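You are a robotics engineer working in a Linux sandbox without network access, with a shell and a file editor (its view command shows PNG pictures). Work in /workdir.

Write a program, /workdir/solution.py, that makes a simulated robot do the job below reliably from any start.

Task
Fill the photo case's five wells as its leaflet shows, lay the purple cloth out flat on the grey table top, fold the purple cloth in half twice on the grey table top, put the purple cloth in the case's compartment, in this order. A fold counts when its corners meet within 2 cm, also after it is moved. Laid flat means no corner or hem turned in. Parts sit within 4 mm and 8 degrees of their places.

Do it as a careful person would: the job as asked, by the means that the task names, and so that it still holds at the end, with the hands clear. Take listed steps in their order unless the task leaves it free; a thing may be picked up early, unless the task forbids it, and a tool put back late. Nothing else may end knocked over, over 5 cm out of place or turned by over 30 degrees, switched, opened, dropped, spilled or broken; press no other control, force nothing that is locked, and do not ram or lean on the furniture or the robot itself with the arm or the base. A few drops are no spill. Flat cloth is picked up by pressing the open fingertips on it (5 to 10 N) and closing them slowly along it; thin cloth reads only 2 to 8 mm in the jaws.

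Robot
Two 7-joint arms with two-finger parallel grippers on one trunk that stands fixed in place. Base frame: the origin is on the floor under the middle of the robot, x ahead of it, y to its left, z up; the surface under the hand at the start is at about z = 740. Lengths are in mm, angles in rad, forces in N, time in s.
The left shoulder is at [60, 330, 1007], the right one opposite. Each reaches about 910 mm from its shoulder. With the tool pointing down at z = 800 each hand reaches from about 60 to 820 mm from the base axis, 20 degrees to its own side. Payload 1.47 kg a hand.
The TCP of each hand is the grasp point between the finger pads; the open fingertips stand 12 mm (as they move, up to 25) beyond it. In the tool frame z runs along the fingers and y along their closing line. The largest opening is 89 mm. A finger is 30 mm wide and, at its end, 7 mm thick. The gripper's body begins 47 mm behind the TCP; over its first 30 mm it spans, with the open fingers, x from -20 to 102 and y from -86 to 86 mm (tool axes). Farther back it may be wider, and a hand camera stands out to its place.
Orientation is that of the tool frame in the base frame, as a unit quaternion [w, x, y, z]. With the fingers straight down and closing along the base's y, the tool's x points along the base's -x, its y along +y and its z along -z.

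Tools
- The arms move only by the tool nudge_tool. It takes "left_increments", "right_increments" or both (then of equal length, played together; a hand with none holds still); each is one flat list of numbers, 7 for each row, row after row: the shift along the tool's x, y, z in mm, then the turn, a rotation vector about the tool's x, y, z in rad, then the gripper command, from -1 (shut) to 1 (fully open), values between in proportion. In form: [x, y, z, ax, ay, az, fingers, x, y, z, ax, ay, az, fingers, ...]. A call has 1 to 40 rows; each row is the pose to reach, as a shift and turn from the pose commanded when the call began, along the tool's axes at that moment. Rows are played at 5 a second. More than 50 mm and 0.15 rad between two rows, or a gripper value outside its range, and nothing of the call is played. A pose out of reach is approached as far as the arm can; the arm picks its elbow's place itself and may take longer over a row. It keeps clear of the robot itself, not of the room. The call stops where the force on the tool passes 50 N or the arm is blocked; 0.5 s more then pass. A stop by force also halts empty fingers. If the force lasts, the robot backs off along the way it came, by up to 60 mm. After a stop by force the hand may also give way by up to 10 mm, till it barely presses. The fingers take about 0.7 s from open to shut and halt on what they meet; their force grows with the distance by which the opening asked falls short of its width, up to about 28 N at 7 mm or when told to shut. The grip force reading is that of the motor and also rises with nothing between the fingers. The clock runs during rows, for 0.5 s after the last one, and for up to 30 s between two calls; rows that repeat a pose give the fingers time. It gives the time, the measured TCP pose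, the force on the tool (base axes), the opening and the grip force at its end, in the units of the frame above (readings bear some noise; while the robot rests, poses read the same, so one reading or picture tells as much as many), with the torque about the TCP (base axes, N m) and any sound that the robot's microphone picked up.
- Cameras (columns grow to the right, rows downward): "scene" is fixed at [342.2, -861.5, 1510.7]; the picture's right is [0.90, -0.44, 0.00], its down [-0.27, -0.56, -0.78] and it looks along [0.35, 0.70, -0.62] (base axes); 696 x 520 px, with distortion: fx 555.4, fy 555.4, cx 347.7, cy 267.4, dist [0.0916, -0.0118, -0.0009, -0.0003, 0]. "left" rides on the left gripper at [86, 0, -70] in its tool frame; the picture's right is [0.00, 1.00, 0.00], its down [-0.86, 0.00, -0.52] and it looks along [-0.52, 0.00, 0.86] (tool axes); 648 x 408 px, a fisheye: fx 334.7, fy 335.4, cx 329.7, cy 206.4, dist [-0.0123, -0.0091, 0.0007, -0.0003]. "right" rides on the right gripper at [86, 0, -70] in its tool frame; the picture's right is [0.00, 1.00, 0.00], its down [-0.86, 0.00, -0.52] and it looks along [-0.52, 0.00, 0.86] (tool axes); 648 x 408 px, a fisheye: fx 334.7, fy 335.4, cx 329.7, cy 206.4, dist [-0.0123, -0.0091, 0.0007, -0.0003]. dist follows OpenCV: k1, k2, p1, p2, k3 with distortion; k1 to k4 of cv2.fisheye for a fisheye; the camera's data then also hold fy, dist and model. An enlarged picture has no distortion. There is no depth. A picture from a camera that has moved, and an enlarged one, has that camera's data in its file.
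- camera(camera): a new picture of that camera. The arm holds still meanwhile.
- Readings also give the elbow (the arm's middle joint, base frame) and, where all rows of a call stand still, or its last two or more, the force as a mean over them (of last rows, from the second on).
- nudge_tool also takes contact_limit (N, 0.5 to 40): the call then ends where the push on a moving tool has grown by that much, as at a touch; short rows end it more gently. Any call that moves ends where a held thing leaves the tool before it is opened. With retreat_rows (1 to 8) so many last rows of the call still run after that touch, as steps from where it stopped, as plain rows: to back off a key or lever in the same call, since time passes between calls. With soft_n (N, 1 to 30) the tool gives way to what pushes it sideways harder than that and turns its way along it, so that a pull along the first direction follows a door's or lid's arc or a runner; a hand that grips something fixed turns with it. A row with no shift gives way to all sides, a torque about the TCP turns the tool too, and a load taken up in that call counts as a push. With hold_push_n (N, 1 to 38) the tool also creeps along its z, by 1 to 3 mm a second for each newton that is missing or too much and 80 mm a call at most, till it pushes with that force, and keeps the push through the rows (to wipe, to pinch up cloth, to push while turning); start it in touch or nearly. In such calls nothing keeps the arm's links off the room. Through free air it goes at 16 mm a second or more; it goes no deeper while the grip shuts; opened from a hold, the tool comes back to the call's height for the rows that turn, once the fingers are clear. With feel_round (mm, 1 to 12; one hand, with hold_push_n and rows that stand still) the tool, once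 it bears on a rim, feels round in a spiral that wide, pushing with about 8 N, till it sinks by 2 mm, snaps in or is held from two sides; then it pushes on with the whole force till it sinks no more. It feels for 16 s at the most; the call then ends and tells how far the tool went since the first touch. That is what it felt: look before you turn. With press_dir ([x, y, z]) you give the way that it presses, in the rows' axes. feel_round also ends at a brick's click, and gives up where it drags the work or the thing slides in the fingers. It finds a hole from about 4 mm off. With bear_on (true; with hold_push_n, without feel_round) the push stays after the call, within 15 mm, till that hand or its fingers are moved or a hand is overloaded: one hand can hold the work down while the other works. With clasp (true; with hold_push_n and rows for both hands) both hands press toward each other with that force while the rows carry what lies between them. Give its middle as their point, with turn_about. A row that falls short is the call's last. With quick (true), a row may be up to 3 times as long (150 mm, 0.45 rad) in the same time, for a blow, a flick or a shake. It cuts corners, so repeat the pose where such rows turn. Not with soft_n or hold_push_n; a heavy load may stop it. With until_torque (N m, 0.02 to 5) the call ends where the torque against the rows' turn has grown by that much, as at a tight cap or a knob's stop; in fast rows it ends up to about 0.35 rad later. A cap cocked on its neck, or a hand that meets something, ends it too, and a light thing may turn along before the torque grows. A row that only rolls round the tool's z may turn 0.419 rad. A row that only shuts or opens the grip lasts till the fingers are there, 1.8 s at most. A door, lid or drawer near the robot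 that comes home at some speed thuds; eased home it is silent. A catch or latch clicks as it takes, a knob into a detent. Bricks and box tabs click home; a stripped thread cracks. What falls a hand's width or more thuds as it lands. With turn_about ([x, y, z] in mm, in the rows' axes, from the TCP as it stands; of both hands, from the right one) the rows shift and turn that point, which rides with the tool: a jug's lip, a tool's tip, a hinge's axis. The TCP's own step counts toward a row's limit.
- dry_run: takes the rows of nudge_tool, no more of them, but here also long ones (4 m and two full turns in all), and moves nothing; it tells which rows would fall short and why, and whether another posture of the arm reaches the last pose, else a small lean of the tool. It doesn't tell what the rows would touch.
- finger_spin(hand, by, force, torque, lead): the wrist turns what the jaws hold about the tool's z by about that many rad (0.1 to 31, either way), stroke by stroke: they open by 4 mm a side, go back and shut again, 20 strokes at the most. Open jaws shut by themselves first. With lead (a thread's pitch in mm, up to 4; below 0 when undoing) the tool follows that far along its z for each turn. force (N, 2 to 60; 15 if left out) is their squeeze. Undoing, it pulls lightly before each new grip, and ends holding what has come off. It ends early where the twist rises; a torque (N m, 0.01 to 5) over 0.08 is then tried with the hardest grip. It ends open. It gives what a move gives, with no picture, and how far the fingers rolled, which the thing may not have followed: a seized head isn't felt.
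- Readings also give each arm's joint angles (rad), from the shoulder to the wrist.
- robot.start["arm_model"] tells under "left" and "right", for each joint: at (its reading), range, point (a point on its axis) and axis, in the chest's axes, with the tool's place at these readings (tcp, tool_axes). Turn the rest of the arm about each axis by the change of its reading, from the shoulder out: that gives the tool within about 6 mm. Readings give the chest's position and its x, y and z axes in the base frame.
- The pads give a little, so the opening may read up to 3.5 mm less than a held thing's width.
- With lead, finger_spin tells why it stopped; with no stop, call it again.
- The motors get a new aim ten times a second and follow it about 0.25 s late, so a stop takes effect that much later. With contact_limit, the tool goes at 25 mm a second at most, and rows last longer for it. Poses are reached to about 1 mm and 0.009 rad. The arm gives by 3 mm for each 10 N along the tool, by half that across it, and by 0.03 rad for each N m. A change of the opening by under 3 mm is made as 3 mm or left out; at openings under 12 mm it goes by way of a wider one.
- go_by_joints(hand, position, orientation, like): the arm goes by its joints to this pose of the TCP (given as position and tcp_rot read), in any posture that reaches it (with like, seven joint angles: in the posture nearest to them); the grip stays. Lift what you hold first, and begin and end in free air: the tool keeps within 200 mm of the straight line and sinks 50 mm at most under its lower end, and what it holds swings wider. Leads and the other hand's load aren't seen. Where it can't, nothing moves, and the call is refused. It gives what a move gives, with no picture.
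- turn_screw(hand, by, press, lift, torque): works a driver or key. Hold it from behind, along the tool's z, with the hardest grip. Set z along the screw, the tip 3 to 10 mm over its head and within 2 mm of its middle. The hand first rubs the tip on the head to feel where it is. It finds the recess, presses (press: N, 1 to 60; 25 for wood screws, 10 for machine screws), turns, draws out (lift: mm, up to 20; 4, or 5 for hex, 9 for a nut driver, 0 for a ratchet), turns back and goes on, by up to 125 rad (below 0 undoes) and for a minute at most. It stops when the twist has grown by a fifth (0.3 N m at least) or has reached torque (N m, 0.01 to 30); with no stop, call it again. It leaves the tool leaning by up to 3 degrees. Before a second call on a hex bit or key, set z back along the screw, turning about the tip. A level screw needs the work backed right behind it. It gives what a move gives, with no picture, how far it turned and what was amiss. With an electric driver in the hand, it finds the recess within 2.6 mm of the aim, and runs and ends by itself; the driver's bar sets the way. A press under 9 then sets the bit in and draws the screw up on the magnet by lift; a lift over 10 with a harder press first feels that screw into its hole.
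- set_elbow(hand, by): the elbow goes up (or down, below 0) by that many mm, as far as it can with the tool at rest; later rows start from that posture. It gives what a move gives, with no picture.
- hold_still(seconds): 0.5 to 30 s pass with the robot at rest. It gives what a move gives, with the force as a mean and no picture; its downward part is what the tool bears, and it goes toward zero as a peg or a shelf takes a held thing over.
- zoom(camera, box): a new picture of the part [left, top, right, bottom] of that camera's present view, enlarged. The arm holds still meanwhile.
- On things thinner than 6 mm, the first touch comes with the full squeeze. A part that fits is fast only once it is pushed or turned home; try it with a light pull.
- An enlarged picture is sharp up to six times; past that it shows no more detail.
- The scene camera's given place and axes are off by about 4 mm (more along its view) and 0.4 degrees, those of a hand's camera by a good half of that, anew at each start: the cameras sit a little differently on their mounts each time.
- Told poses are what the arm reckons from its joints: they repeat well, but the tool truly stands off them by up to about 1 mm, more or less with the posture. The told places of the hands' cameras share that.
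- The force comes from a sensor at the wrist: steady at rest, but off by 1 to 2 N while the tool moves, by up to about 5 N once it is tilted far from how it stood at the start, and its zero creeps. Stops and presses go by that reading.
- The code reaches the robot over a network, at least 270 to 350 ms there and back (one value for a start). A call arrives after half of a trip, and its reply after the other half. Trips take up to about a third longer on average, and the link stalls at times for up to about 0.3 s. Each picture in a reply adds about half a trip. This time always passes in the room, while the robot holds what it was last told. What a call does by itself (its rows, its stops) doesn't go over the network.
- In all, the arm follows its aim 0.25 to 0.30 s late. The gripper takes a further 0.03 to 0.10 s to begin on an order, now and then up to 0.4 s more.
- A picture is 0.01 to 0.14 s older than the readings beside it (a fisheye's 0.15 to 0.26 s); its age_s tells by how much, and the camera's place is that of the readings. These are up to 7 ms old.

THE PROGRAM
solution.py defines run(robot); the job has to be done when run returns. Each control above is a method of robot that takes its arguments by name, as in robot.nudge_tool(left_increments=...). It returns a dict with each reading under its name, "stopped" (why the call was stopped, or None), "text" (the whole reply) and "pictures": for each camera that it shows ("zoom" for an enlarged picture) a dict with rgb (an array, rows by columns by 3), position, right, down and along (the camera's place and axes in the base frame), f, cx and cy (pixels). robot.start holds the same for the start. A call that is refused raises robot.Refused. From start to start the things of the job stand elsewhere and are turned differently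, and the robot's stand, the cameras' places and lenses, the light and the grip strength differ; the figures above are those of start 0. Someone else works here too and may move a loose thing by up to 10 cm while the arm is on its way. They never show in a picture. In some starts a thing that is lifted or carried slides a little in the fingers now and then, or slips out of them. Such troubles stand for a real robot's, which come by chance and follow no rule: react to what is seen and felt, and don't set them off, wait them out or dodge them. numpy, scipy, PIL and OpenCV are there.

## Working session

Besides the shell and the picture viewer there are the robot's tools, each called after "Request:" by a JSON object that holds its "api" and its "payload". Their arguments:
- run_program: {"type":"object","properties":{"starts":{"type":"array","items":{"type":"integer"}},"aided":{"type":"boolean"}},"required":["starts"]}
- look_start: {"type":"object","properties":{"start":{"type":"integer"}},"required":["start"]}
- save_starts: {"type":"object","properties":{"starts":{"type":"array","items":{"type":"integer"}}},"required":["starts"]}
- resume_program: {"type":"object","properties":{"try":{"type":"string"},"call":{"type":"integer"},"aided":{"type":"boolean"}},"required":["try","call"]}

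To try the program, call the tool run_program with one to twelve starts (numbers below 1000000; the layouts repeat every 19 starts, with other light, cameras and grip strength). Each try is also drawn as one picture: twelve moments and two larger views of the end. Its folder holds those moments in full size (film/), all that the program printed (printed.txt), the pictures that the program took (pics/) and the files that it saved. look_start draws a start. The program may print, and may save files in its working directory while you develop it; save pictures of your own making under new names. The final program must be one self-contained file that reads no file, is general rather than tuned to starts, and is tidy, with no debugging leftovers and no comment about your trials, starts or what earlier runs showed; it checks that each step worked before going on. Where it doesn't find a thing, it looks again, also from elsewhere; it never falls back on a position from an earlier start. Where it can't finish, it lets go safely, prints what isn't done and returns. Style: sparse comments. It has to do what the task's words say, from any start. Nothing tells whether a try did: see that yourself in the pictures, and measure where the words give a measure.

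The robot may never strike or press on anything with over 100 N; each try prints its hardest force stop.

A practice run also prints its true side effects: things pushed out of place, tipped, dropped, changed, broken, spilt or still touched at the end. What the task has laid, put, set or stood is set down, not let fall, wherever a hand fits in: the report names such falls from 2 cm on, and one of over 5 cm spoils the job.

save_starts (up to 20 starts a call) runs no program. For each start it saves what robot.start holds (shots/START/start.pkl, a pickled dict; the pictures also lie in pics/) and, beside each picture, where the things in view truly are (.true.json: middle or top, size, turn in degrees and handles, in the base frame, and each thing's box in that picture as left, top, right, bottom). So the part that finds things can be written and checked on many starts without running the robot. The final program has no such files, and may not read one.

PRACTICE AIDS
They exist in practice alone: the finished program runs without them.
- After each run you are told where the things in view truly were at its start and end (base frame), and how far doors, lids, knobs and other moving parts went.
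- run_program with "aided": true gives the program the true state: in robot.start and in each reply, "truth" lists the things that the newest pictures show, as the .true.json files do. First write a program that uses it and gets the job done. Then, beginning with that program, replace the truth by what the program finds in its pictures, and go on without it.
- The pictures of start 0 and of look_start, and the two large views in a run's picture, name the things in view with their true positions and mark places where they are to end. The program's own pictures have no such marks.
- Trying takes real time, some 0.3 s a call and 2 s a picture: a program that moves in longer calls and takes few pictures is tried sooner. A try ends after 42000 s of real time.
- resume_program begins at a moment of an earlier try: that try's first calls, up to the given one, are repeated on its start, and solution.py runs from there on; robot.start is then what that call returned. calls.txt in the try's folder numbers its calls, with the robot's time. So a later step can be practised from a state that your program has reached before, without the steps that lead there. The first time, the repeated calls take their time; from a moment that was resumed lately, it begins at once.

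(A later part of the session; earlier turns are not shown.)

View /workdir/v/a.png

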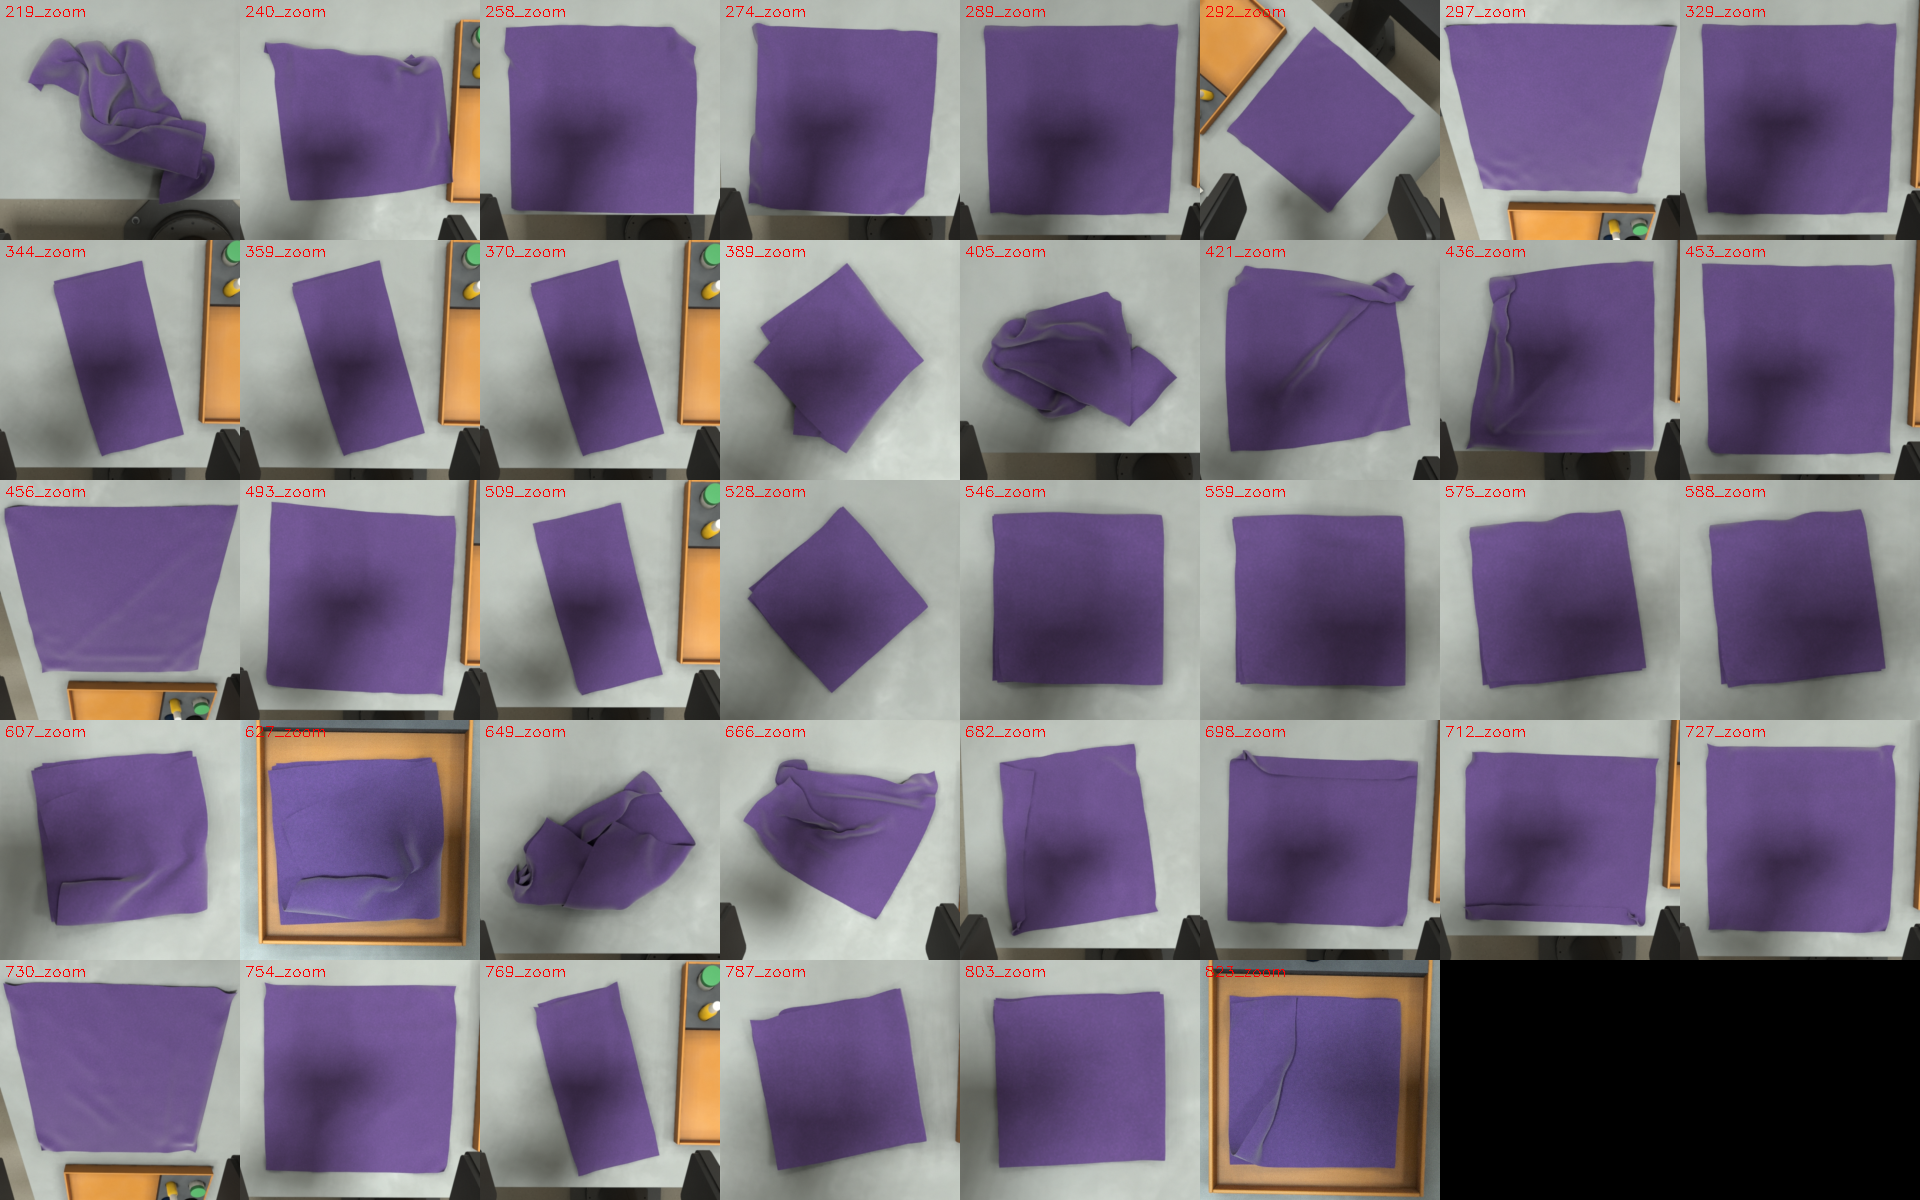

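```bash
cd /workdir; cat src/cloth.py | head -330
```

```text
# ---------------------------------------------------------------- handling the cloth

PINCH_FORCE = 8.0
THICK_RIDGE = 3.0
TWO_LAYERS = 2.55
SLANT = 40
STAND_FRONT = 163.0
SURVEY_PITCH = 26
STROKED_DIAGONAL = 495.0
SWEEP_OPENING = 80.0
SKIM = 2.5
LOOP_PULL = 18.0
LOOP_STAGES = [(0, 0, 56, 8), (60, 0, 30, 8), (32, LOOP_PULL, 22, 12)]


def holds_cloth(hand):
    return 0.6 < hand.width < 22


def above(route, height, opening=None):
    return {hand: [(poses[0][0] + height * UP, poses[0][1], opening)] for hand, poses in route.items()}


def anywhere(centres, _):
    return excess(np.linalg.norm(centres - [480, 150], axis=-1), 150)


class Folder:
    def __init__(self, robot, room):
        self.robot, self.room, self.planner = robot, room, Planner(robot, room)
        self.chance = np.random.default_rng(0)
        self.ahead = 0.0
        self.last_held, self.curls, self.crease_insets = [], [], cycle((10, 20, 14))
        self.doubled = self.low_nose = self.rumpled = False
        self.tidyings, self.fussy = 0, True

    # ---- looking

    def survey(self, z=TABLE_Z + 2, yaw=180, lean=0):
        robot, room = self.robot, self.room
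        for _ in range(5):
            hand, aim = robot.left if room.cloth[1] > 0 else robot.right, at(room.cloth, TABLE_Z)
            robot.rearrange({hand: (*hand.vantage(aim, 500, yaw, lean - SURVEY_PITCH, SURVEY_PITCH), MAX_OPENING)})
            wide = robot.look(hand)
            heap = find_heap([wide], room.table)
            if heap is None:
                room.survey()
                continue
            room.cloth = (heap.min(0) + heap.max(0)) / 2
            if norm(room.cloth - aim[:2]) < 80:
                radius = np.abs(at(heap - room.cloth, 0) @ wide.axes[:, :2]).max() + 35
                shape = Silhouette(robot.zoom(hand, at(room.cloth, TABLE_Z), radius), room.cloth, z)
                if shape.share < 0.03:
                    continue
                say("survey", shape.centre, shape.share * 100, [(t.corner.round().tolist(), round(t.flaw, 1)) for t in shape.tips], [round(length_of(e)) for e in shape.edges])
                Spy.me.cloth()
                room.check_case(wide)
                return shape
        raise GiveUp("the cloth was not found")

    def calibrate(self, shape):
        """Learn how the left camera sits, from a second picture of the flat cloth with the hand turned round."""
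        hand, first = self.robot.left, shape.view
        other = self.survey(yaw=20)
        slides = turn([0, 1, 0], -SURVEY_PITCH)[:, :2]
        shift = slides @ np.linalg.lstsq(((first.tool[1] - other.view.tool[1]) @ slides)[:2], other.centre - shape.centre, rcond=None)[0]
        say("  left mount", shift)
        if norm(shift) < 9:
            hand.mount[:3] += shift
            other.view.remount(hand.mount)
        return Silhouette(other.view, other.centre, other.z)

    # ---- moving

    def approach(self, goals, shape):
        """Bring the hands over the cloth; with a shape, True only if it still lies so."""
        robot, first = self.robot, next(iter(goals))
        for hand in goals:
            robot.untangle(hand)
        return robot.rearrange(goals) and (shape is None or shape.matches(robot.look(first), first.pos))

    def touch(self, grasp, route, shape, hands=None):
        """Set the fingertips, or only those of some hands, on the cloth at the route's start."""
        if self.approach({hand: path[0] for hand, path in above(route, HOVER, grasp.opening).items()}, shape):
            if self.lower({hand: route[hand] for hand in hands or route}):
                return True
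            self.release(grasp.hands, grasp.opening)
        return False

    def lower(self, route):
        self.robot.follow(above(route, -2), speed=25, settle=0, contact_limit=5)
        return all(hand.pos[2] < poses[0][0][2] + 18 for hand, poses in route.items())

    def gather(self, hands, opening):
        """Press the open fingertips on the cloth and close them along it."""
        for _ in range(3):
            openings = [opening] * 3 + [*np.arange(opening - 8, 14, -8), 0, 0]
            if self.robot.play({hand: [(hand.pos, hand.rot, width) for width in openings] for hand in hands}, hold_push_n=PINCH_FORCE):
                return
            opening = min(hand.width for hand in hands)

    def pinch(self, grasp, route, shape=None):
        """Pinch the cloth up and try the hold."""
        if self.touch(grasp, route, shape):
            self.gather(route, grasp.opening)
            say("  pinched", [hand.width for hand in route])
            Spy.me.cloth()
            if all(map(holds_cloth, route)) and self.robot.follow(above(route, 18), speed=90) and all(map(holds_cloth, route)):
                say("  lifted", [hand.width for hand in route])
                return True
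            self.unpinch(route, grasp.opening)
        return False

    def clamp(self, hand, tip, opening):
        """Shut the fingers without pressing, their tips staying at that height."""
        self.robot.play({hand: [(tip - tip_length(max(width, 16)) * hand.rot[:, 2], hand.rot, width)
                                for width in [*np.arange(opening - 12, 18, -12), 16, 0, 0]]})

    def pinch_doubled(self, grasp, route, shape):
        """Raise the crease and draw it outward: both layers then rise in a loop between the open fingers at the other edge."""
        robot, (edge, crease), (tip, _, _) = self.robot, grasp.hands, grasp.start[0]
        if not self.touch(grasp, route, shape, [crease]):
            return False
        self.gather([crease], grasp.opening)
        say("  crease", crease.width)
        self.rumpled = True
        if holds_cloth(crease) and crease.width > TWO_LAYERS:
            outward, fingers, start = unit(at(grasp.start[1][0] - tip, 0)), edge.rot[:, 2], crease.pos
            tip = route[edge][0][0] + tip_length(grasp.opening) * fingers
            for lift, pull, opening, height in LOOP_STAGES:
                robot.follow({crease: [(start + lift * UP + pull * outward, None, None)],
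                              edge: [(tip + height * UP + pull * outward - tip_length(opening) * fingers, None, opening)]}, speed=60, settle=0)
                say("  LOOP", lift and robot.zoom(edge, tip + 26 * UP + pull * outward, 75) and Spy.me.n)
            self.clamp(edge, tip + height * UP + pull * outward, opening)
            say("  pinched", [hand.width for hand in route], robot.zoom(edge, tip + 26 * UP + pull * outward, 75) and Spy.me.n)
            if all(map(holds_cloth, route)) and edge.width > TWO_LAYERS:
                self.rumpled, self.tidyings = False, 0
                return True
            self.release([edge], 40)
        self.unpinch({crease: route[crease]}, grasp.opening, True)
        return False

    def unpinch(self, route, opening, smooth=False):
        self.robot.follow(above(route, 3), speed=25, settle=0, contact_limit=5)
        if smooth:
            self.robot.play({hand: [(hand.pos, hand.rot, width) for width in opening * ramp(np.arange(10), 3, 8)] for hand in route},
                            hold_push_n=PINCH_FORCE)
        self.release(list(route), opening)

    def scoop(self, grasp, route, shape):
        """Slip the lower of the slanted fingers under the raised crease and shut the upper one on it."""
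        robot = self.robot

        def poses(lead, back=0):
            return {hand: [(position + (grasp.opening - 4) / 2 * upper_side(rot) + at(lead * heading(grasp.ahead), 0) - back * rot[:, 2],
                            rot, grasp.opening)] for hand, ((position, rot, _), *_) in route.items()}

        if self.approach({hand: path[0] for hand, path in poses(16, HOVER).items()}, shape):
            robot.follow(poses(16, -4), speed=25, settle=0, contact_limit=2)
            say("  scoop height", [hand.pos[2] - path[0][0][2] for hand, path in poses(16).items()])
            if all(hand.pos[2] < path[0][0][2] + 8 for hand, path in poses(16).items()):
                robot.follow({hand: [(at(path[0][0], hand.pos[2]), None, None)] for hand, path in poses(0).items()}, speed=25, settle=0)
                robot.grip(route, 16, rows=4, settle=0)
                robot.grip(route, 0, settle=2)
                say("  scooped", [hand.width for hand in route])
                if all(map(holds_cloth, route)):
                    return True
            self.release(grasp.hands, grasp.opening)
        return False

    def nip(self, grasp, route, shape):
        """Pin the cloth with one finger just behind its crease, and turn the crease up with the other."""
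        (hand, ((position, rot, _), *_)), = route.items()
        outward = at(heading(grasp.ahead), 0) / 2
        if self.touch(grasp, {hand: [(position + (grasp.opening - 4) * outward, rot, None)]}, shape):
            self.robot.play({hand: [(hand.pos - (grasp.opening - max(width, 4)) * outward, hand.rot, width)
                                    for width in [grasp.opening] * 4 + [*np.arange(grasp.opening - 6, 14, -6), 0, 0]]}, hold_push_n=4)
            say("  nipped", hand.width, self.robot.zoom(hand, hand.fingertips(), 60) and Spy.me.n)
            Spy.me.cloth()
            if holds_cloth(hand) and hand.width > TWO_LAYERS:
                return True
            self.release([hand], grasp.opening)
        return False

    def release(self, hands, opening):
        robot = self.robot
        robot.grip(hands, opening, rows=2, settle=0)
        robot.follow({hand: [(hand.pos - 25 * hand.rot[:, 2] + height * UP, None, None) for height in (0, HOVER - 25)]
                      for hand in hands}, speed=120, settle=0)
        for hand in hands:
            self.shed(hand)

    def shed(self, hand):
        """If the cloth clings to an open finger, rub it off on the table."""
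        robot = self.robot
        for force in (6, 9, 12):
            if not clings(robot.look(hand, bare=True), hand):
                return
            say("  snag", hand.side)
            robot.move(hand, rot=tool_axes(hand.yaw()), opening=14)
            robot.move(hand, at(hand.pos, TABLE_Z + 20), speed=25, contact_limit=4)
            robot.grip([hand], 75, rows=6, hold_push_n=force)
            robot.move(hand, hand.pos + 90 * UP, speed=120)

    def carry(self, route, first, last):
        arrived = self.robot.follow({hand: poses[first:last] for hand, poses in route.items()}, speed=150)
        say("  w", [hand.width for hand in route])
        Spy.me.cloth()
        return all(holds_cloth(hand) and (arrived or norm(hand.pos - poses[last - 1][0]) < 25) for hand, poses in route.items())

    def lay(self, route, first, opening):
        """Follow the route to its end on the table and let go."""
        if all(map(holds_cloth, route)) and self.carry(route, first, -1):
            self.robot.follow({hand: poses[-1:] for hand, poses in route.items()}, speed=25, contact_limit=6)
            self.last_held = [(hand.fingertips()[:2], hand.width > THICK_RIDGE) for hand in route]
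            self.release(list(route), opening)
        else:
            self.put_down()

    def way_down(self, hands, sheet, lure=anywhere):
        """A route that lays the cloth which those hands hold now, or None."""
        tips = [hand.fingertips() for hand in hands]
        line = bearing(tips[0] - tips[1]) if len(hands) == 2 else hands[0].yaw()
        grasps = []
        for ahead in [self.ahead] if len(hands) == 2 else line + np.arange(0, 360, 90):
            flips = [90 * round(wrap(hand.yaw() - ahead) / 90) for hand in hands]
            grasps.append((0, Grasp(ahead, 30, hands, [(tip, ahead) for tip in tips], flips)))

        def frames(grasp, end, goal):
            return sheet.carry(grasp, grasp.middle, grasp.ahead, end, goal, sheet.span - 8) + sheet.lay(grasp, end, goal)

        way = self.planner.best_way(grasps, sheet, lure, frames, holding=True)
        if way:
            self.room.cloth = way[1] - sheet.hang / 2 * heading(way[2])
        return way and way[3]

    def put_down(self):
        """Lay the cloth on the table with one hand, if any still holds it."""
        robot = self.robot
        hand, idle = sorted(robot.hands, key=holds_cloth, reverse=True)
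        robot.grip([idle] if holds_cloth(hand) else robot.hands, 50)
        lift = [(at(hand.pos, max(hand.pos[2], TABLE_Z + 200)), None, None)]
        robot.follow({hand: 2 * lift, idle: [(at(idle.pos, max(idle.pos[2], TABLE_Z + 200)), None, None), idle.rest()]})
        if holds_cloth(hand):
            route = self.way_down([hand], Sheet(0, 380, 0, 12))
            if route and self.carry(route, 0, -1):
                robot.follow({hand: route[hand][-1:]}, speed=25, contact_limit=6)
            elif holds_cloth(hand):
                robot.move(hand, at(hand.pos, TABLE_Z + 45), speed=25, contact_limit=4)
            self.last_held = []
            self.release([hand], 44)

    # ---- laying it flat

    def corner_spot(self, tip, side, inset):
        """Where to pinch a tip across the edge before it (0) or after it (1), and the direction to close in."""
        along = tip.sides[side]
        inward = left_of(along) * (1 if side else -1)
        reach = 30 if tip.notch else np.clip(8 + (inset + 25) / np.tan(np.radians(tip.angle + 0.1)), 20, 60)
        return tip.corner + reach * along + inset * inward, bearing(-inward)

    def hems(self, shape, inset):
        """Pairs of pinches (place, closing direction) that may hold one hem, each with a doubt that is near 0 for a whole, plain one."""
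        frills = np.maximum(shape.bends(6), 0)
        for pair in permutations(shape.tips, 2):
            first, second = pair
            length = norm(first.corner - second.corner)
            again = [thick for tip in pair for xy, thick in self.last_held if norm(tip.xy - xy) < 60]
            doubt = 0.3 * len(again) + 0.8 * sum(again) + 1.5 * (len(again) > 1 and shape.share < 0.9)
            shortness = (CLOTH_SIDE - 10 - length) / (55 - 30 * ramp(shape.share, 0.7, 0.85))
            spots = [self.corner_spot(first, 1, inset), self.corner_spot(second, 0, inset)]
            yield (doubt + max((length - CLOTH_SIDE - 8) / 10, shortness, 0) + 0.35 * (first.flaw + second.flaw)
                   + min(shape.bulge(*pair) / 12, 5) + 1.8 * sum(shape.roughness(xy) for xy, _ in spots)), spots
            if shape.share < 0.3 and not (first.notch or second.notch):
                # In a heap the folds make smooth outlines, and a gathered hem a frilly one.
                arc = shape.between(*pair)
                yield (doubt + 3.5 - frills[arc].mean() / 6 + abs(2 * len(arc) - 0.58 * CLOTH_SIDE) / 70 + (first.angle + second.angle) / 100
                       + shape.bulge(*pair) / 80), [(tip.inside, facing([first.xy, second.xy])) for tip in pair]

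    def spread(self, shape, whim, over, inset):
        """Take the two tips likeliest to be the ends of a hem, pull them taut and draw the cloth over the table, if `over` on its other face."""
        robot, grasps, sure = self.robot, [], set()
        for doubt, spots in self.hems(shape, inset):
            if norm(spots[0][0] - spots[1][0]) > 80 and min(shape.depth(xy) for xy, _ in spots) > 6:
                ways = self.planner.grasps(bearing(spots[1][0] - spots[0][0]) - 90 + 180 * over, 50,
                                           [(xy, closing + 180 * over) for xy, closing in spots])
                sure.update(ways if doubt < 1.0 and shape.share > 0.75 else [])
                cost = 3 * doubt + whim * self.chance.random()
                grasps += [(cost, grasp) for grasp in ways]
        sheet = Sheet(CLOTH_SIDE - 42, 328 - inset, 90, 18, SLANT if over else -SLANT, self.room.table)
        faults = [bearing(xy - shape.centre) for xy in shape.edges[:, 0] if shape.share > 0.8 and shape.depth(xy) < -14]

        def lure(centres, goal):
            return anywhere(centres, goal) + 1.5 * (not sheet.scraped(goal))

        def outlook(grasp, goal):
            """The table's edge opens tucked corners that trail; others had best end on the near side, to trail next time."""
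            return sum(3 + 3 * ramp(abs(wrap(fault + goal - grasp.ahead)), 110, 45) for fault in faults
                       if not (sheet.scraped(goal) and abs(wrap(fault - grasp.ahead)) > 90)) / max(len(faults), 1) ** 0.5

        def frames(grasp, end, goal):
            middle, span = grasp.middle + (60 if over else -60) * heading(grasp.ahead), grasp.span - 6
            return [grasp.start, grasp.frame(middle, grasp.ahead, 140, span),
                    *sheet.carry(grasp, middle, grasp.ahead, end, goal, span), *sheet.lay(grasp, end, goal)]

        way = self.planner.best_way(sorted(grasps, key=lambda item: item[0])[:120], sheet, lure, frames, outlook=outlook)
        if way is None:
            return False
        say("  neat", "OVER" if over else "same" if inset < 30 else "deep", way[2], [c for c, g in grasps if g is way[0]], min(c for c, g in grasps))
        grasp, end, self.ahead, route = way
        if not self.pinch(grasp, route):
            return True
        self.room.cloth = end - sheet.hang / 2 * heading(self.ahead)
        if self.carry(route, 1, -4) and grasp not in sure:
            apart = at(heading(self.ahead + 90), 0) * (470 - grasp.span) / 2
            robot.follow({hand: [(hand.pos + side * apart, None, None)] for hand, side in zip(grasp.hands, grasp.sides)},
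                         speed=20, settle=0, contact_limit=3)
            span = norm(robot.left.fingertips() - robot.right.fingertips()) - 4
            say("  span", span, [hand.width for hand in route])
            Spy.me.cloth()
            if all(map(holds_cloth, route)):
                better = self.way_down(grasp.hands, Sheet(span, sheet.hang - 65 * ramp(span - sheet.span, 40, 130), 90, 18, sheet.slant, sheet.table), lure)
                if better or span < sheet.span:
                    self.lay(better, 0, 50) if better else self.put_down()
                    return True
        self.lay(route, -4, 50)
        return True
```

```bash
cd /workdir; cat src/cloth.py | tail -n +331
```

```text
    def draw_out(self, shape):
        """Take the cloth anywhere with one hand and lay it where there is room."""
        spots = lattice(shape.centre - 200, shape.centre + 200, 20).reshape(-1, 2)
        for xy in self.chance.permutation(spots[shape.depth(spots) > 25]):
            ahead = self.chance.uniform(0, 360)
            for grasp in self.planner.grasps(ahead, 44, [(xy, ahead)]):
                steered = self.planner.steer(grasp, [grasp.start, grasp.frame(xy, ahead, 300)])
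                if steered:
                    if self.pinch(grasp, steered[1]):
                        self.carry(steered[1], 1, 2)
                        self.put_down()
                    return
        raise GiveUp("the cloth cannot be reached")

    def is_flat(self, shape):
        return shape.share > 0.965 and shape.is_oblong((326, 353), (326, 353), 7, 11) and self.room.case.gap(shape.outline).min() > -3

    def flatten(self, shape, rounds=32):
        """Lay the cloth anew until it is flat. Pinches well inside a doubled edge take its top layer alone."""
        best, stale, over = 0.0, 0, False
        for _ in range(rounds):
            best, stale = (shape.share, 0) if shape.share > best + 0.04 else (best, stale + 1)
            if shape.share > 0.94 and shape.is_oblong((320, 356), (320, 356), 9, 19 + 3 * stale) and self.open_dog_ears(shape):
                shape = self.survey()
                if self.is_flat(shape):
                    return shape
            inset = 45 if self.doubled or stale == 2 and shape.share < 0.7 else 18
            whim = stale if shape.share < 0.85 else stale / 3
            if (stale >= 4 and shape.share < 0.7 or self.doubled and shape.share < 0.35
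                    or not (self.spread(shape, whim, over, inset) or self.spread(shape, whim, not over, inset))):
                self.draw_out(shape)
                best = 0.0
            shape, self.doubled = self.survey(), False
            if self.is_flat(shape):
                return shape
            over = shape.share > 0.85 and stale % 9 == 8
        raise GiveUp("the cloth would not lie flat")

    def stroke(self, first, last, closings, opening, swing=0):
        """The easiest grasp and route by which one hand goes from one point on the cloth to another, or None."""
        ways = [(*steered, grasp) for closing in closings for grasp in self.planner.grasps(closing, opening, [(first, closing)])
                if (steered := self.planner.steer(grasp, [grasp.start, grasp.frame(last, closing + swing, self.room.ground(last) - TABLE_Z)]))]
        return min(ways, key=lambda way: way[0])[:0:-1] if ways else None

    def stretch(self, shape, ends, length, inset, force):
        """Press on the cloth near two points of its outline and slide them that far apart; False if the arms cannot."""
        along = unit(ends[1] - ends[0])
        ways = [(*steered, grasp) for closing in (bearing(along), bearing(along) + 90)
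                for grasp in self.planner.grasps(bearing(along) - 90, 20, [(ends[0] + inset * along, closing), (ends[1] - inset * along, closing)])
                if (steered := self.planner.steer(grasp, [grasp.start]))]
        if ways:
            _, route, grasp = min(ways, key=lambda way: way[0])
            if self.touch(grasp, route, shape):
                stroke = at(along, 0) * (length - length_of(ends)) / 2
                self.robot.play({hand: [(hand.pos + side * share * stroke, hand.rot, 20) for share in ramp(np.arange(10), 1, 8)]
                                 for hand, side in zip(grasp.hands, grasp.sides)}, hold_push_n=force)
                Spy.me.cloth()
                self.release(grasp.hands, 20)
        return bool(ways)

    def square_up(self, shape):
        """Where the weave is askew, stroke the cloth outward along its shorter diagonal; True if that was tried."""
        short, long = sorted((shape.edges[::2, 0], shape.edges[1::2, 0]), key=length_of)
        say("  diagonals", length_of(short), length_of(long))
        return length_of(long) - length_of(short) > 7 and self.stretch(shape, short, STROKED_DIAGONAL, 45, PINCH_FORCE)

    def press_corners(self, shape):
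        """Flatten the corners; a curled or arched one would turn under in the fold."""
        for corner in shape.edges[:, 0]:
            inward = unit(shape.centre - corner)
            way = self.stroke(corner + 2 * inward, corner + 18 * inward, bearing(inward) + np.array([0, 45, 90, 135]), 10)
            if way:
                (hand, (first, last)), = way[1].items()
                if self.approach({hand: (first[0] + HOVER * UP, first[1], 10)}, None):
                    self.lower({hand: [last]})
                    say("  IRON", corner, hand.pos[2] - last[0][2], hand.force)
                    self.release([hand], 10)

    def sweep(self, hand, position, rot, inward):
        """Pin the cloth with the inner fingertip and open the jaws, so that the outer one skims it; the pose is that at the end."""
        def pin(width):
            return [0, np.sign(rot[:, 1] @ inward) * (width / 2 + 4), tip_length(width)]

        widths = 18 + (SWEEP_OPENING - 18) * ramp(np.arange(15), 2, 13)
        leant = [turn(np.cross(UP, inward), np.degrees(SKIM / (width + 7))) @ rot for width in widths]
        rows = [(position + rot @ pin(SWEEP_OPENING) - axes @ pin(width), axes, width) for axes, width in zip(leant, widths)]
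        if self.approach({hand: (rows[0][0] + HOVER * UP, *rows[0][1:])}, None):
            if self.lower({hand: rows}):
                self.robot.play({hand: [(hand.pos + row[0] - rows[0][0], *row[1:]) for row in rows]}, hold_push_n=PINCH_FORCE)
            self.release([hand], hand.opening)

    def open_dog_ears(self, shape):
        """Sweep outward over the blunt corners; True if any was in reach."""
        swept = False
        for corner in shape.edges[:, 0]:
            inward, depth = unit(shape.centre - corner), -shape.depth(corner)
            middle = corner + (2 * depth - 8) * inward
            way = 8 < depth < 32 and self.stroke(middle, middle, [bearing(inward)], SWEEP_OPENING)
            say("  SWEEP", corner, depth, bool(way))
            if way:
                (hand, ((position, rot, _), _)), = way[1].items()
                self.sweep(hand, position, rot, at(inward, 0))
                swept = True
        return swept

    def smooth_strip(self, shape):
        self.rumpled = False
        return self.stretch(shape, [shape.edge_facing(self.ahead + side).mean(0) for side in (90, -90)], CLOTH_SIDE + 6, 32, 5)

    # ---- folding

    def turning(self, centres, ahead):
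        """For each free wall's inward heading: the degrees that cloth at those places must turn on its way in."""
        way = self.room.compartment().centre - centres
        course = np.degrees(np.arctan2(way[..., 1], way[..., 0]))
        return {entry: np.abs(wrap(course - ahead)) + np.abs(wrap(entry - course))
                for entry in self.room.case.yaw + np.array([90, 180, 270])}

    def lure_strip(self, centres, goal):
        left, right = (np.linalg.norm(centres - hand.shoulder[:2], axis=-1) for hand in self.robot.hands)
        turning = np.min([list(self.turning(centres, goal + side).values()) for side in (90, -90)], axis=(0, 1))
        in_line = ramp(abs(wrap(2 * goal + 56)), 70, 30)
        return 2 * in_line + excess(right - 630, 70) + excess(340 - left, 40) + excess(turning, 120)

    def lure_packet(self, centres, goal):
        right = np.linalg.norm(centres - self.robot.right.shoulder[:2], axis=-1)
        turning = np.min(list(self.turning(centres, goal).values()), axis=0)
        return excess(turning, 30) + excess(right - 600, 200) + excess(62 - self.room.case.gap(centres + 88 * heading(goal)), 8)

    def curl_cost(self, shape, ahead, scraped=True):
        """A curled corner stays raised on top; in the leading half it may turn under, unless the table's edge opens it."""
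        return sum(excess(z - 8, 6 if scraped else 2) if (xy - shape.centre) @ heading(ahead) > 0 else excess(z - 6, 5)
                   for xy, z in self.curls)

    def least_curl(self, shape):
        self.curls = shape.curls(self.survey(yaw=270, lean=32))
        say("  curls", [(xy.round().tolist(), round(z, 1)) for xy, z in self.curls], [round(self.curl_cost(shape, facing(edge)), 1) for edge in shape.edges])
        return min(self.curl_cost(shape, facing(edge)) for edge in shape.edges)

    def middles(self, shape, insets):
        """Spots on the middles of opposite long edges, the edge that trailed last coming first."""
        pairs = [sorted(pair, key=lambda edge: edge.mean(0) @ heading(self.ahead)) for pair in zip(shape.edges[:2], shape.edges[2:])]
        return [[shape.inside(edge, inset) for edge, inset in zip(pair, insets)] for pair in pairs if length_of(pair[0]) > 250]

    def abreast(self, spots, opening):
        return [grasp for ahead in bearing(spots[0] - spots[1]) + np.array([90, -90])
                for grasp in self.planner.grasps(ahead, opening, [(xy, ahead) for xy in spots])]

    def across_strip(self, spots):
        """Grasps on the open edge and the crease; the hand at the open edge has its camera on the outside."""
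        grasps = [grasp for grasp in self.abreast(spots, 48) if heading(grasp.start[0][1]) @ (spots[1] - spots[0]) > 0]
        for grasp in grasps:
            grasp.staggers, grasp.pitch_play = [(HOVER, 0), (35, 0), (8, 30), (8, 60)], 6
        return grasps

    def halve(self, shape, grasps, sheet, lure, pinch, pull=0, fit=None):
        """Lift the cloth by two middles, so that its halves hang together, and lay it down; False if the arms cannot."""
        def frames(grasp, end, goal):
            middle, span = grasp.middle + pull * unit(grasp.start[1][0][:2] - grasp.middle), sheet.span - 2
            return [grasp.start, grasp.frame(middle, grasp.ahead, sheet.top, min(grasp.span, span)),
                    *sheet.carry(grasp, middle, grasp.ahead, end, goal, span), *sheet.lay(grasp, end, goal)]

        def outlook(grasp, goal):
            return 2 * (self.curl_cost(shape, grasp.ahead, sheet.scraped(goal)) + sheet.scraped(goal))

        way = self.planner.best_way([(0, grasp) for grasp in grasps], sheet, lure, frames, fit=fit, outlook=outlook)
        if way and pinch(way[0], way[3], shape):
            _, end, self.ahead, route = way
            self.room.cloth, self.doubled, self.curls = end - sheet.hang / 2 * heading(self.ahead), True, []
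            self.lay(route, 1, 32)
        return bool(way)

    def fold(self, shape):
        @cache
        def foldable(x, y, goal):
            return all(any(self.planner.steer(grasp, [grasp.start]) for grasp in self.across_strip([x, y] - np.outer([132, 12], heading(goal + error))))
                       for error in (-5, 5))

        grasps = [grasp for spots in self.middles(shape, (22, 22)) for grasp in self.abreast(spots, 46)]
        span = min([CLOTH_SIDE - 46] + [grasp.span for grasp in grasps])
        table = self.room.table
        sheet = Sheet(span, 157, 80, 12, SLANT, table if max(z for _, z in self.curls + [(None, 0)]) > 9 else None, tug=50)
        sheet.margins = {0: min(32, (table.centre[0] - table.half[0] - STAND_FRONT) / 2 + 2)}
        return self.halve(shape, grasps, sheet, self.lure_strip, self.pinch, fit=foldable)

    def fold_again(self, shape):
        grasps = [grasp for spots in self.middles(shape, (24, next(self.crease_insets))) for grasp in self.across_strip(spots)]
        sheet = Sheet(min([150] + [grasp.span for grasp in grasps]), 150, 70, 12, SLANT, tug=100)
        return self.halve(shape, grasps, sheet, self.lure_packet, self.pinch_doubled, LOOP_PULL)

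    def by_the_nose(self, shape, low):
        crease = shape.edge_facing(self.ahead)
        inset, slant = (21, 8) if low else (10, SLANT if self.room.case.gap(crease.mean(0)) > 90 else 32)
        return self.planner.grasps(facing(crease), 40, [(shape.inside(crease, inset), facing(crease))], slant)

    def take_nose(self, grasp, route, shape):
        if (self.nip if self.low_nose else self.scoop)(grasp, route, shape):
            return True
        self.low_nose = not self.low_nose
        return False

    def tidy(self, shape):
        """Draw the folded cloth up over the table's edge, which evens out its layers; False if the arms cannot."""
        sheet = Sheet(0, 155, 90, 12, SLANT, self.room.table)

        def lure(centres, goal):
            return self.lure_packet(centres, goal) / 3 + 99 * (not sheet.scraped(goal))

        def frames(grasp, end, goal):
            return [grasp.start, grasp.frame(shape.centre, grasp.ahead, sheet.top),
                    *sheet.carry(grasp, shape.centre, grasp.ahead, end, goal, 0), *sheet.lay(grasp, end, goal)]

        grasps = self.by_the_nose(shape, self.low_nose)
        for grasp in grasps:
            grasp.pitch_play = 7
        way = self.planner.best_way([(0, grasp) for grasp in grasps], sheet, lure, frames)
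        if way and self.take_nose(way[0], way[3], shape):
            _, end, self.ahead, route = way
            say("  tidy", self.ahead)
            self.room.cloth, self.tidyings = end - sheet.hang / 2 * heading(self.ahead), self.tidyings + 1
            self.lay(route, 1, 32)
        return bool(way)

    def is_strip(self, shape):
        return shape.is_oblong((150, 184), (315, 362), 15, 24) and not (self.fussy and shape.is_tucked())

    def is_packet(self, shape):
        return shape.is_oblong((145, 190), (145, 196), 12, 24)

    def is_neat(self, shape):
        return shape.is_oblong((160, 183), (160, 183), 7, 10.5) and not shape.is_tucked()

    # ---- putting it in the case

    def ways_in(self, grasp, centre):
        """Frames that draw the folded cloth low over a wall of the compartment, or else lift it in, with their costs."""
        room = self.room
        goal, hanging = room.compartment().centre, Sheet(0, 150, 30, 22, SLANT)
        s = np.linspace(0.1, 1, 10)
        for entry, turning in self.turning(centre, grasp.ahead).items():
            # Dragged cloth follows like a trailer with its axle behind the middle.
            first, last = centre - 45 * heading(grasp.ahead), goal - 45 * heading(entry)
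            pull = norm(last - first) / 3
            curve = BPoly(np.array([first, first + pull * heading(grasp.ahead), last - pull * heading(entry), last])[:, None], [0, 1])
            course = unit(curve(s, 1))
            track, tips = curve(s) + 45 * course, curve(s) + (41 + norm(grasp.middle - centre)) * course
            heights = np.minimum(np.interp(np.linalg.norm(tips - tips[-1], axis=1), (0, 60, 170), (22, 58, 70)), 15 + 220 * s)
            for righting in (0, 20, 32):
                yield (excess(turning, 45) + excess(80 - room.foam().gap(track).min(), 10) + righting / 20,
                       [grasp.frame(xy, bearing(way), height, 0, slant)
                        for xy, way, height, slant in zip(tips, course, heights, SLANT - righting * s)])
            yield (9 + turning / 200, [grasp.frame(centre, grasp.ahead, 200),
                                       *hanging.carry(grasp, centre, grasp.ahead, tips[-1], entry, 0), *hanging.lay(grasp, tips[-1], entry)])

    def settle_in(self, shape):
        """Press on the folded cloth in the compartment and slide it square into the middle."""
        goal = self.room.compartment()
        swing = np.mean([wrap(4 * (goal.yaw - facing(edge))) / 4 for edge in shape.edges])
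        spot = shape.centre + 25 * unit(goal.centre - shape.centre)
        end = goal.centre + (turn(UP, swing) @ at(spot - shape.centre, 0))[:2]
        way = self.stroke(spot, end, goal.yaw + np.array([0, 45, 90, 135]), 60, swing)
        say("  settle", end - spot, swing, bool(way))
        if way and self.touch(*way, None):
            hand = way[0].hands[0]
            self.robot.play({hand: [(hand.pos + share * at(end - spot, 0), turn(UP, share * swing) @ hand.rot, 60)
                                    for share in ramp(np.arange(14), 3, 12)]}, hold_push_n=6)
            self.release([hand], 60)
        return bool(way)

    def stow(self, shape):
        room = self.room
        self.robot.rearrange({})
        room.look_for_case()
        if room.compartment().gap(shape.centre) < 0:
            return not self.is_inside(shape) and self.settle_in(shape)
        if self.tidyings < (1 if self.is_neat(shape) else 3) and self.tidy(shape):
            return True
        if self.fussy and not self.is_neat(shape):
            return False
        ways = []
        for grasp in self.by_the_nose(shape, self.low_nose):
            for cost, frames in self.ways_in(grasp, shape.centre):
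                steered = self.planner.steer(grasp, [grasp.start] + frames)
                if steered:
                    ways.append((cost + steered[0] + 0.5 * (grasp.hands[0] is self.robot.left), grasp, steered[1]))
        if not ways:
            return False
        cost, grasp, route = min(ways, key=lambda way: way[0])
        say("  stow", cost, grasp.hands[0].side, round(grasp.ahead), [p[0].round().tolist() for p in route[grasp.hands[0]][::5]], [round(angle_between(p[1][:, 2], -UP)) for p in route[grasp.hands[0]]])
        if self.take_nose(grasp, route, shape):
            room.cloth = room.compartment().centre
            self.lay(route, 1, 32)
        return True

    def is_inside(self, shape):
        say("  inside", self.room.compartment().gap(shape.outline).max())
        return self.room.compartment().gap(shape.outline).max() < 3

    def is_stowed(self, shape):
        self.robot.rearrange({})
        self.room.look_for_case()
        return self.is_inside(shape) and (self.is_neat if self.fussy else self.is_packet)(shape)
```

```bash
cd /workdir; cat src/clothsee.py; ls v/*.py | tr '\n' ' '
```

```text
# ---------------------------------------------------------------- seeing the cloth

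CLOTH_SIDE = 340.0


def fit_line(points):
    middle = points.mean(0)
    return middle, np.linalg.svd(points - middle, full_matrices=False)[2][0]


def crossing(first, second):
    steps = np.linalg.lstsq(np.array([first[1], -second[1]]).T, second[0] - first[0], rcond=None)[0]
    return first[0] + steps[0] * first[1]


class Tip:
    """A bend in the cloth's outline, outward or as a notch; `flaw` is near 0 for a crisp corner."""

    def __init__(self, outline, index, notch):
        self.index, self.notch = index, notch
        around = np.take(outline, np.arange(index - 35, index + 36), axis=0, mode="wrap")
        lines = fit_line(around[:26]), fit_line(around[-26:])
        self.sides = [line[1] * np.sign(line[1] @ (line[0] - outline[index])) for line in lines]
        self.angle = angle_between(*self.sides)
        self.xy = around[27 + np.argmin(around[27:44] @ sum(self.sides))]
        self.inside = around[35] + 22 * unit(around.mean(0) - around[35])
        self.blunt = min(norm(crossing(*lines) - self.xy), 40.0)
        self.corner = crossing(*lines) if self.blunt < 12 else self.xy
        self.flaw = min(max(self.blunt - 4, 0) / 10 + max(abs(self.angle - 90) - 6, 0) / 15 + 4 * notch, 4)


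class Silhouette:
    """The cloth as seen from above, on the plane at height z; its outline runs counter-clockwise in 2 mm steps."""

    def __init__(self, view, middle, z):
        grid = lattice(middle - 340, middle + 340, 1)
        self.view, self.low, self.z = view, grid[0, 0], z
        purple = np.uint8(likeness(view.tone(at(grid, z)), "sheen") > 0.7)
        self.mask = np.uint8(ndimage.binary_fill_holes(largest_blob(cv2.morphologyEx(purple, cv2.MORPH_CLOSE, disc(3)))))
        self.share = self.mask.sum() / CLOTH_SIDE ** 2
        if self.share < 0.03:
            return
        self.centre = grid[self.mask > 0].mean(0)
        self.depths = cv2.distanceTransform(self.mask, cv2.DIST_L2, 5) - cv2.distanceTransform(1 - self.mask, cv2.DIST_L2, 5)
        contour = max(cv2.findContours(self.mask, cv2.RETR_EXTERNAL, cv2.CHAIN_APPROX_NONE)[0], key=len)
        contour = ndimage.gaussian_filter1d(contour[:, 0] + self.low, 1.0, axis=0, mode="wrap")
        length = np.r_[0, np.cumsum(np.linalg.norm(np.diff(contour, axis=0), axis=1))]
        self.outline = np.stack([np.interp(np.arange(length[-1], 0, -2.0), length, column) for column in contour.T], -1)
        bend = self.bends(20)
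        self.tips = [Tip(self.outline, i, sign < 0) for sign in (1, -1)
                     for i in np.flatnonzero((sign * bend == ndimage.maximum_filter1d(sign * bend, 41, mode="wrap")) & (sign * bend > 35))]

    def bends(self, steps):
        """The degrees by which the outline turns left at each of its points, between chords of that many steps."""
        back, ahead = self.outline - np.roll(self.outline, steps, 0), np.roll(self.outline, -steps, 0) - self.outline
        return np.degrees(np.arctan2(dot(left_of(back.T).T, ahead), dot(back, ahead)))

    def between(self, first, second):
        return np.arange(first.index, first.index + (second.index - first.index) % len(self.outline)) % len(self.outline)

    def roughness(self, xy):
        """How much the shading varies on the cloth round that point: near 0 on a smooth sheet, 1 or more on a bunch."""
        grid = lattice(xy - 28, xy + 28, 1)
        slope = ndimage.gaussian_gradient_magnitude(np.nan_to_num(self.view.tone(at(grid, self.z))[..., 2]), 1.2)
        inside = self.depth(grid) > 5
        return 4 * ramp(slope[inside], 0.008, 0.048).sum() / (inside.sum() + 1)

    def depth(self, points):
        """How far inside the outline the points lie."""
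        column, row = np.moveaxis(np.clip(np.round(np.asarray(points)[..., :2] - self.low).astype(int), 0, 679), -1, 0)
        return self.depths[row, column]

    def bulge(self, first, second):
        """How far the outline strays from the straight line on its way from one tip to the other."""
        arc = self.outline[self.between(first, second)]
        return np.abs((first.corner - arc) @ left_of(unit(second.corner - first.corner))).max()

    @cached_property
    def edges(self):
        """Start and end of the four straight sides that fit the outline, counter-clockwise."""
        corners = cv2.boxPoints(cv2.minAreaRect(np.float32(self.outline))).astype(float)
        for _ in range(2):
            marks = np.linspace(corners, np.roll(corners, -1, 0), 31, axis=1)[:, 3:-3]
            lines = [fit_line(side) for side in self.outline[np.linalg.norm(marks[:, :, None] - self.outline, axis=3).argmin(2)]]
            corners = np.array([crossing(lines[k - 1], lines[k]) for k in range(4)])
        return np.stack([corners, np.roll(corners, -1, 0)], 1)

    def overhangs(self):
        """The ways from the corners of the fitted sides to the outline's own tips."""
        corners = self.edges[:, :1]
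        ways = self.outline - corners
        weights = np.exp(dot(ways, unit(corners - self.centre)) / 1.5)[..., None]
        return (weights * ways).sum(1) / weights.sum(1)

    def curls(self, other):
        """Each corner with the height of its tip, from the parallax against a picture from elsewhere."""
        corners = self.edges[:, 0]
        same = np.linalg.norm(corners[:, None] - other.edges[:, 0], axis=2).argmin(1)
        parallax = np.subtract(*[(corners - view.origin[:2]) / (view.origin[2] - self.z) for view in (other.view, self.view)])
        return list(zip(corners, dot(other.overhangs()[same] - self.overhangs(), parallax) / np.maximum(dot(parallax, parallax), 0.1)))

    def is_oblong(self, short, long, waves, blunt):
        """Whether the sides' lengths lie in these ranges, with the outline and the corners that near to them."""
        lengths = np.sort([length_of(edge) for edge in self.edges])
        depths = self.depth(np.linspace(self.edges[:, 0], self.edges[:, 1], 31))
        say("  oblong", lengths, np.abs(depths[4:-4]).max(), depths.max(), depths.min())
        return (short[0] < lengths[0] and lengths[1] < short[1] and long[0] < lengths[2] and lengths[3] < long[1]
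                and max(depths.max(), -depths[4:-4].min()) < waves and depths.min() > -blunt)

    def is_tucked(self):
        """Whether the top layer ends well short of a corner, and shades the layer below."""
        for corner, after, before in zip(self.edges[:, 0], self.edges[:, 1], np.roll(self.edges[:, 0], 1, 0)):
            inward = unit(unit(after - corner) + unit(before - corner))
            band = corner + np.arange(12, 36, 0.5)[:, None, None] * inward + np.linspace(-2, 2, 5)[:, None] * left_of(inward)
            shade = self.view.tone(at(band, self.z))[..., 2].mean(1)
            steps = np.nan_to_num(shade[6:] - shade[:-6]) * (self.depth(band[:-6, 2]) > 2)
            say("  step", steps.max() * 100)
            if steps.max() > 0.14:
                return True
        return False

    def inside(self, edge, inset, share=0.5):
        """The point that far in from an edge, at that share of its length."""
        along, foot = unit(edge[1] - edge[0]), edge[0] + share * (edge[1] - edge[0])
        return foot + (inset - self.depth(foot + np.outer(range(-25, 26, 5), along)).mean()) * left_of(along)

    def edge_facing(self, ahead):
        return min(self.edges, key=lambda edge: abs(wrap(facing(edge) - ahead)))

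    def matches(self, view, xy):
        """Whether the picture still shows this outline round that point."""
        grid = lattice(xy[:2] - 130, xy[:2] + 130, 3)
        tones, depth = np.array([view.tone(at(grid, self.z + rise)) for rise in (0, 12)]), self.depth(grid)
        telling = np.isfinite(tones[..., 0]).all(0) & (np.abs(depth) > 8) & (np.abs(depth) < 22)
        wrong = ((likeness(tones, "sheen") > 0.7) != (depth > 0)).all(0) & telling
        say("  match", wrong.sum(), telling.sum())
        return wrong.sum() <= 0.1 * telling.sum()


def clings(view, hand):
    """Whether cloth hides a good part of a finger pad."""
    pads = [hand.pos + skin([block + [[2], [-2]]], 4) @ hand.rot.T for block in finger_blocks(hand.width)[::4]]
    return any((likeness(view.tone(pad), "purple") > 0.7).mean() > 0.3 for pad in pads)


def length_of(edge):
    return norm(edge[1] - edge[0])


def facing(edge):
    return bearing(edge[1] - edge[0]) - 90
```

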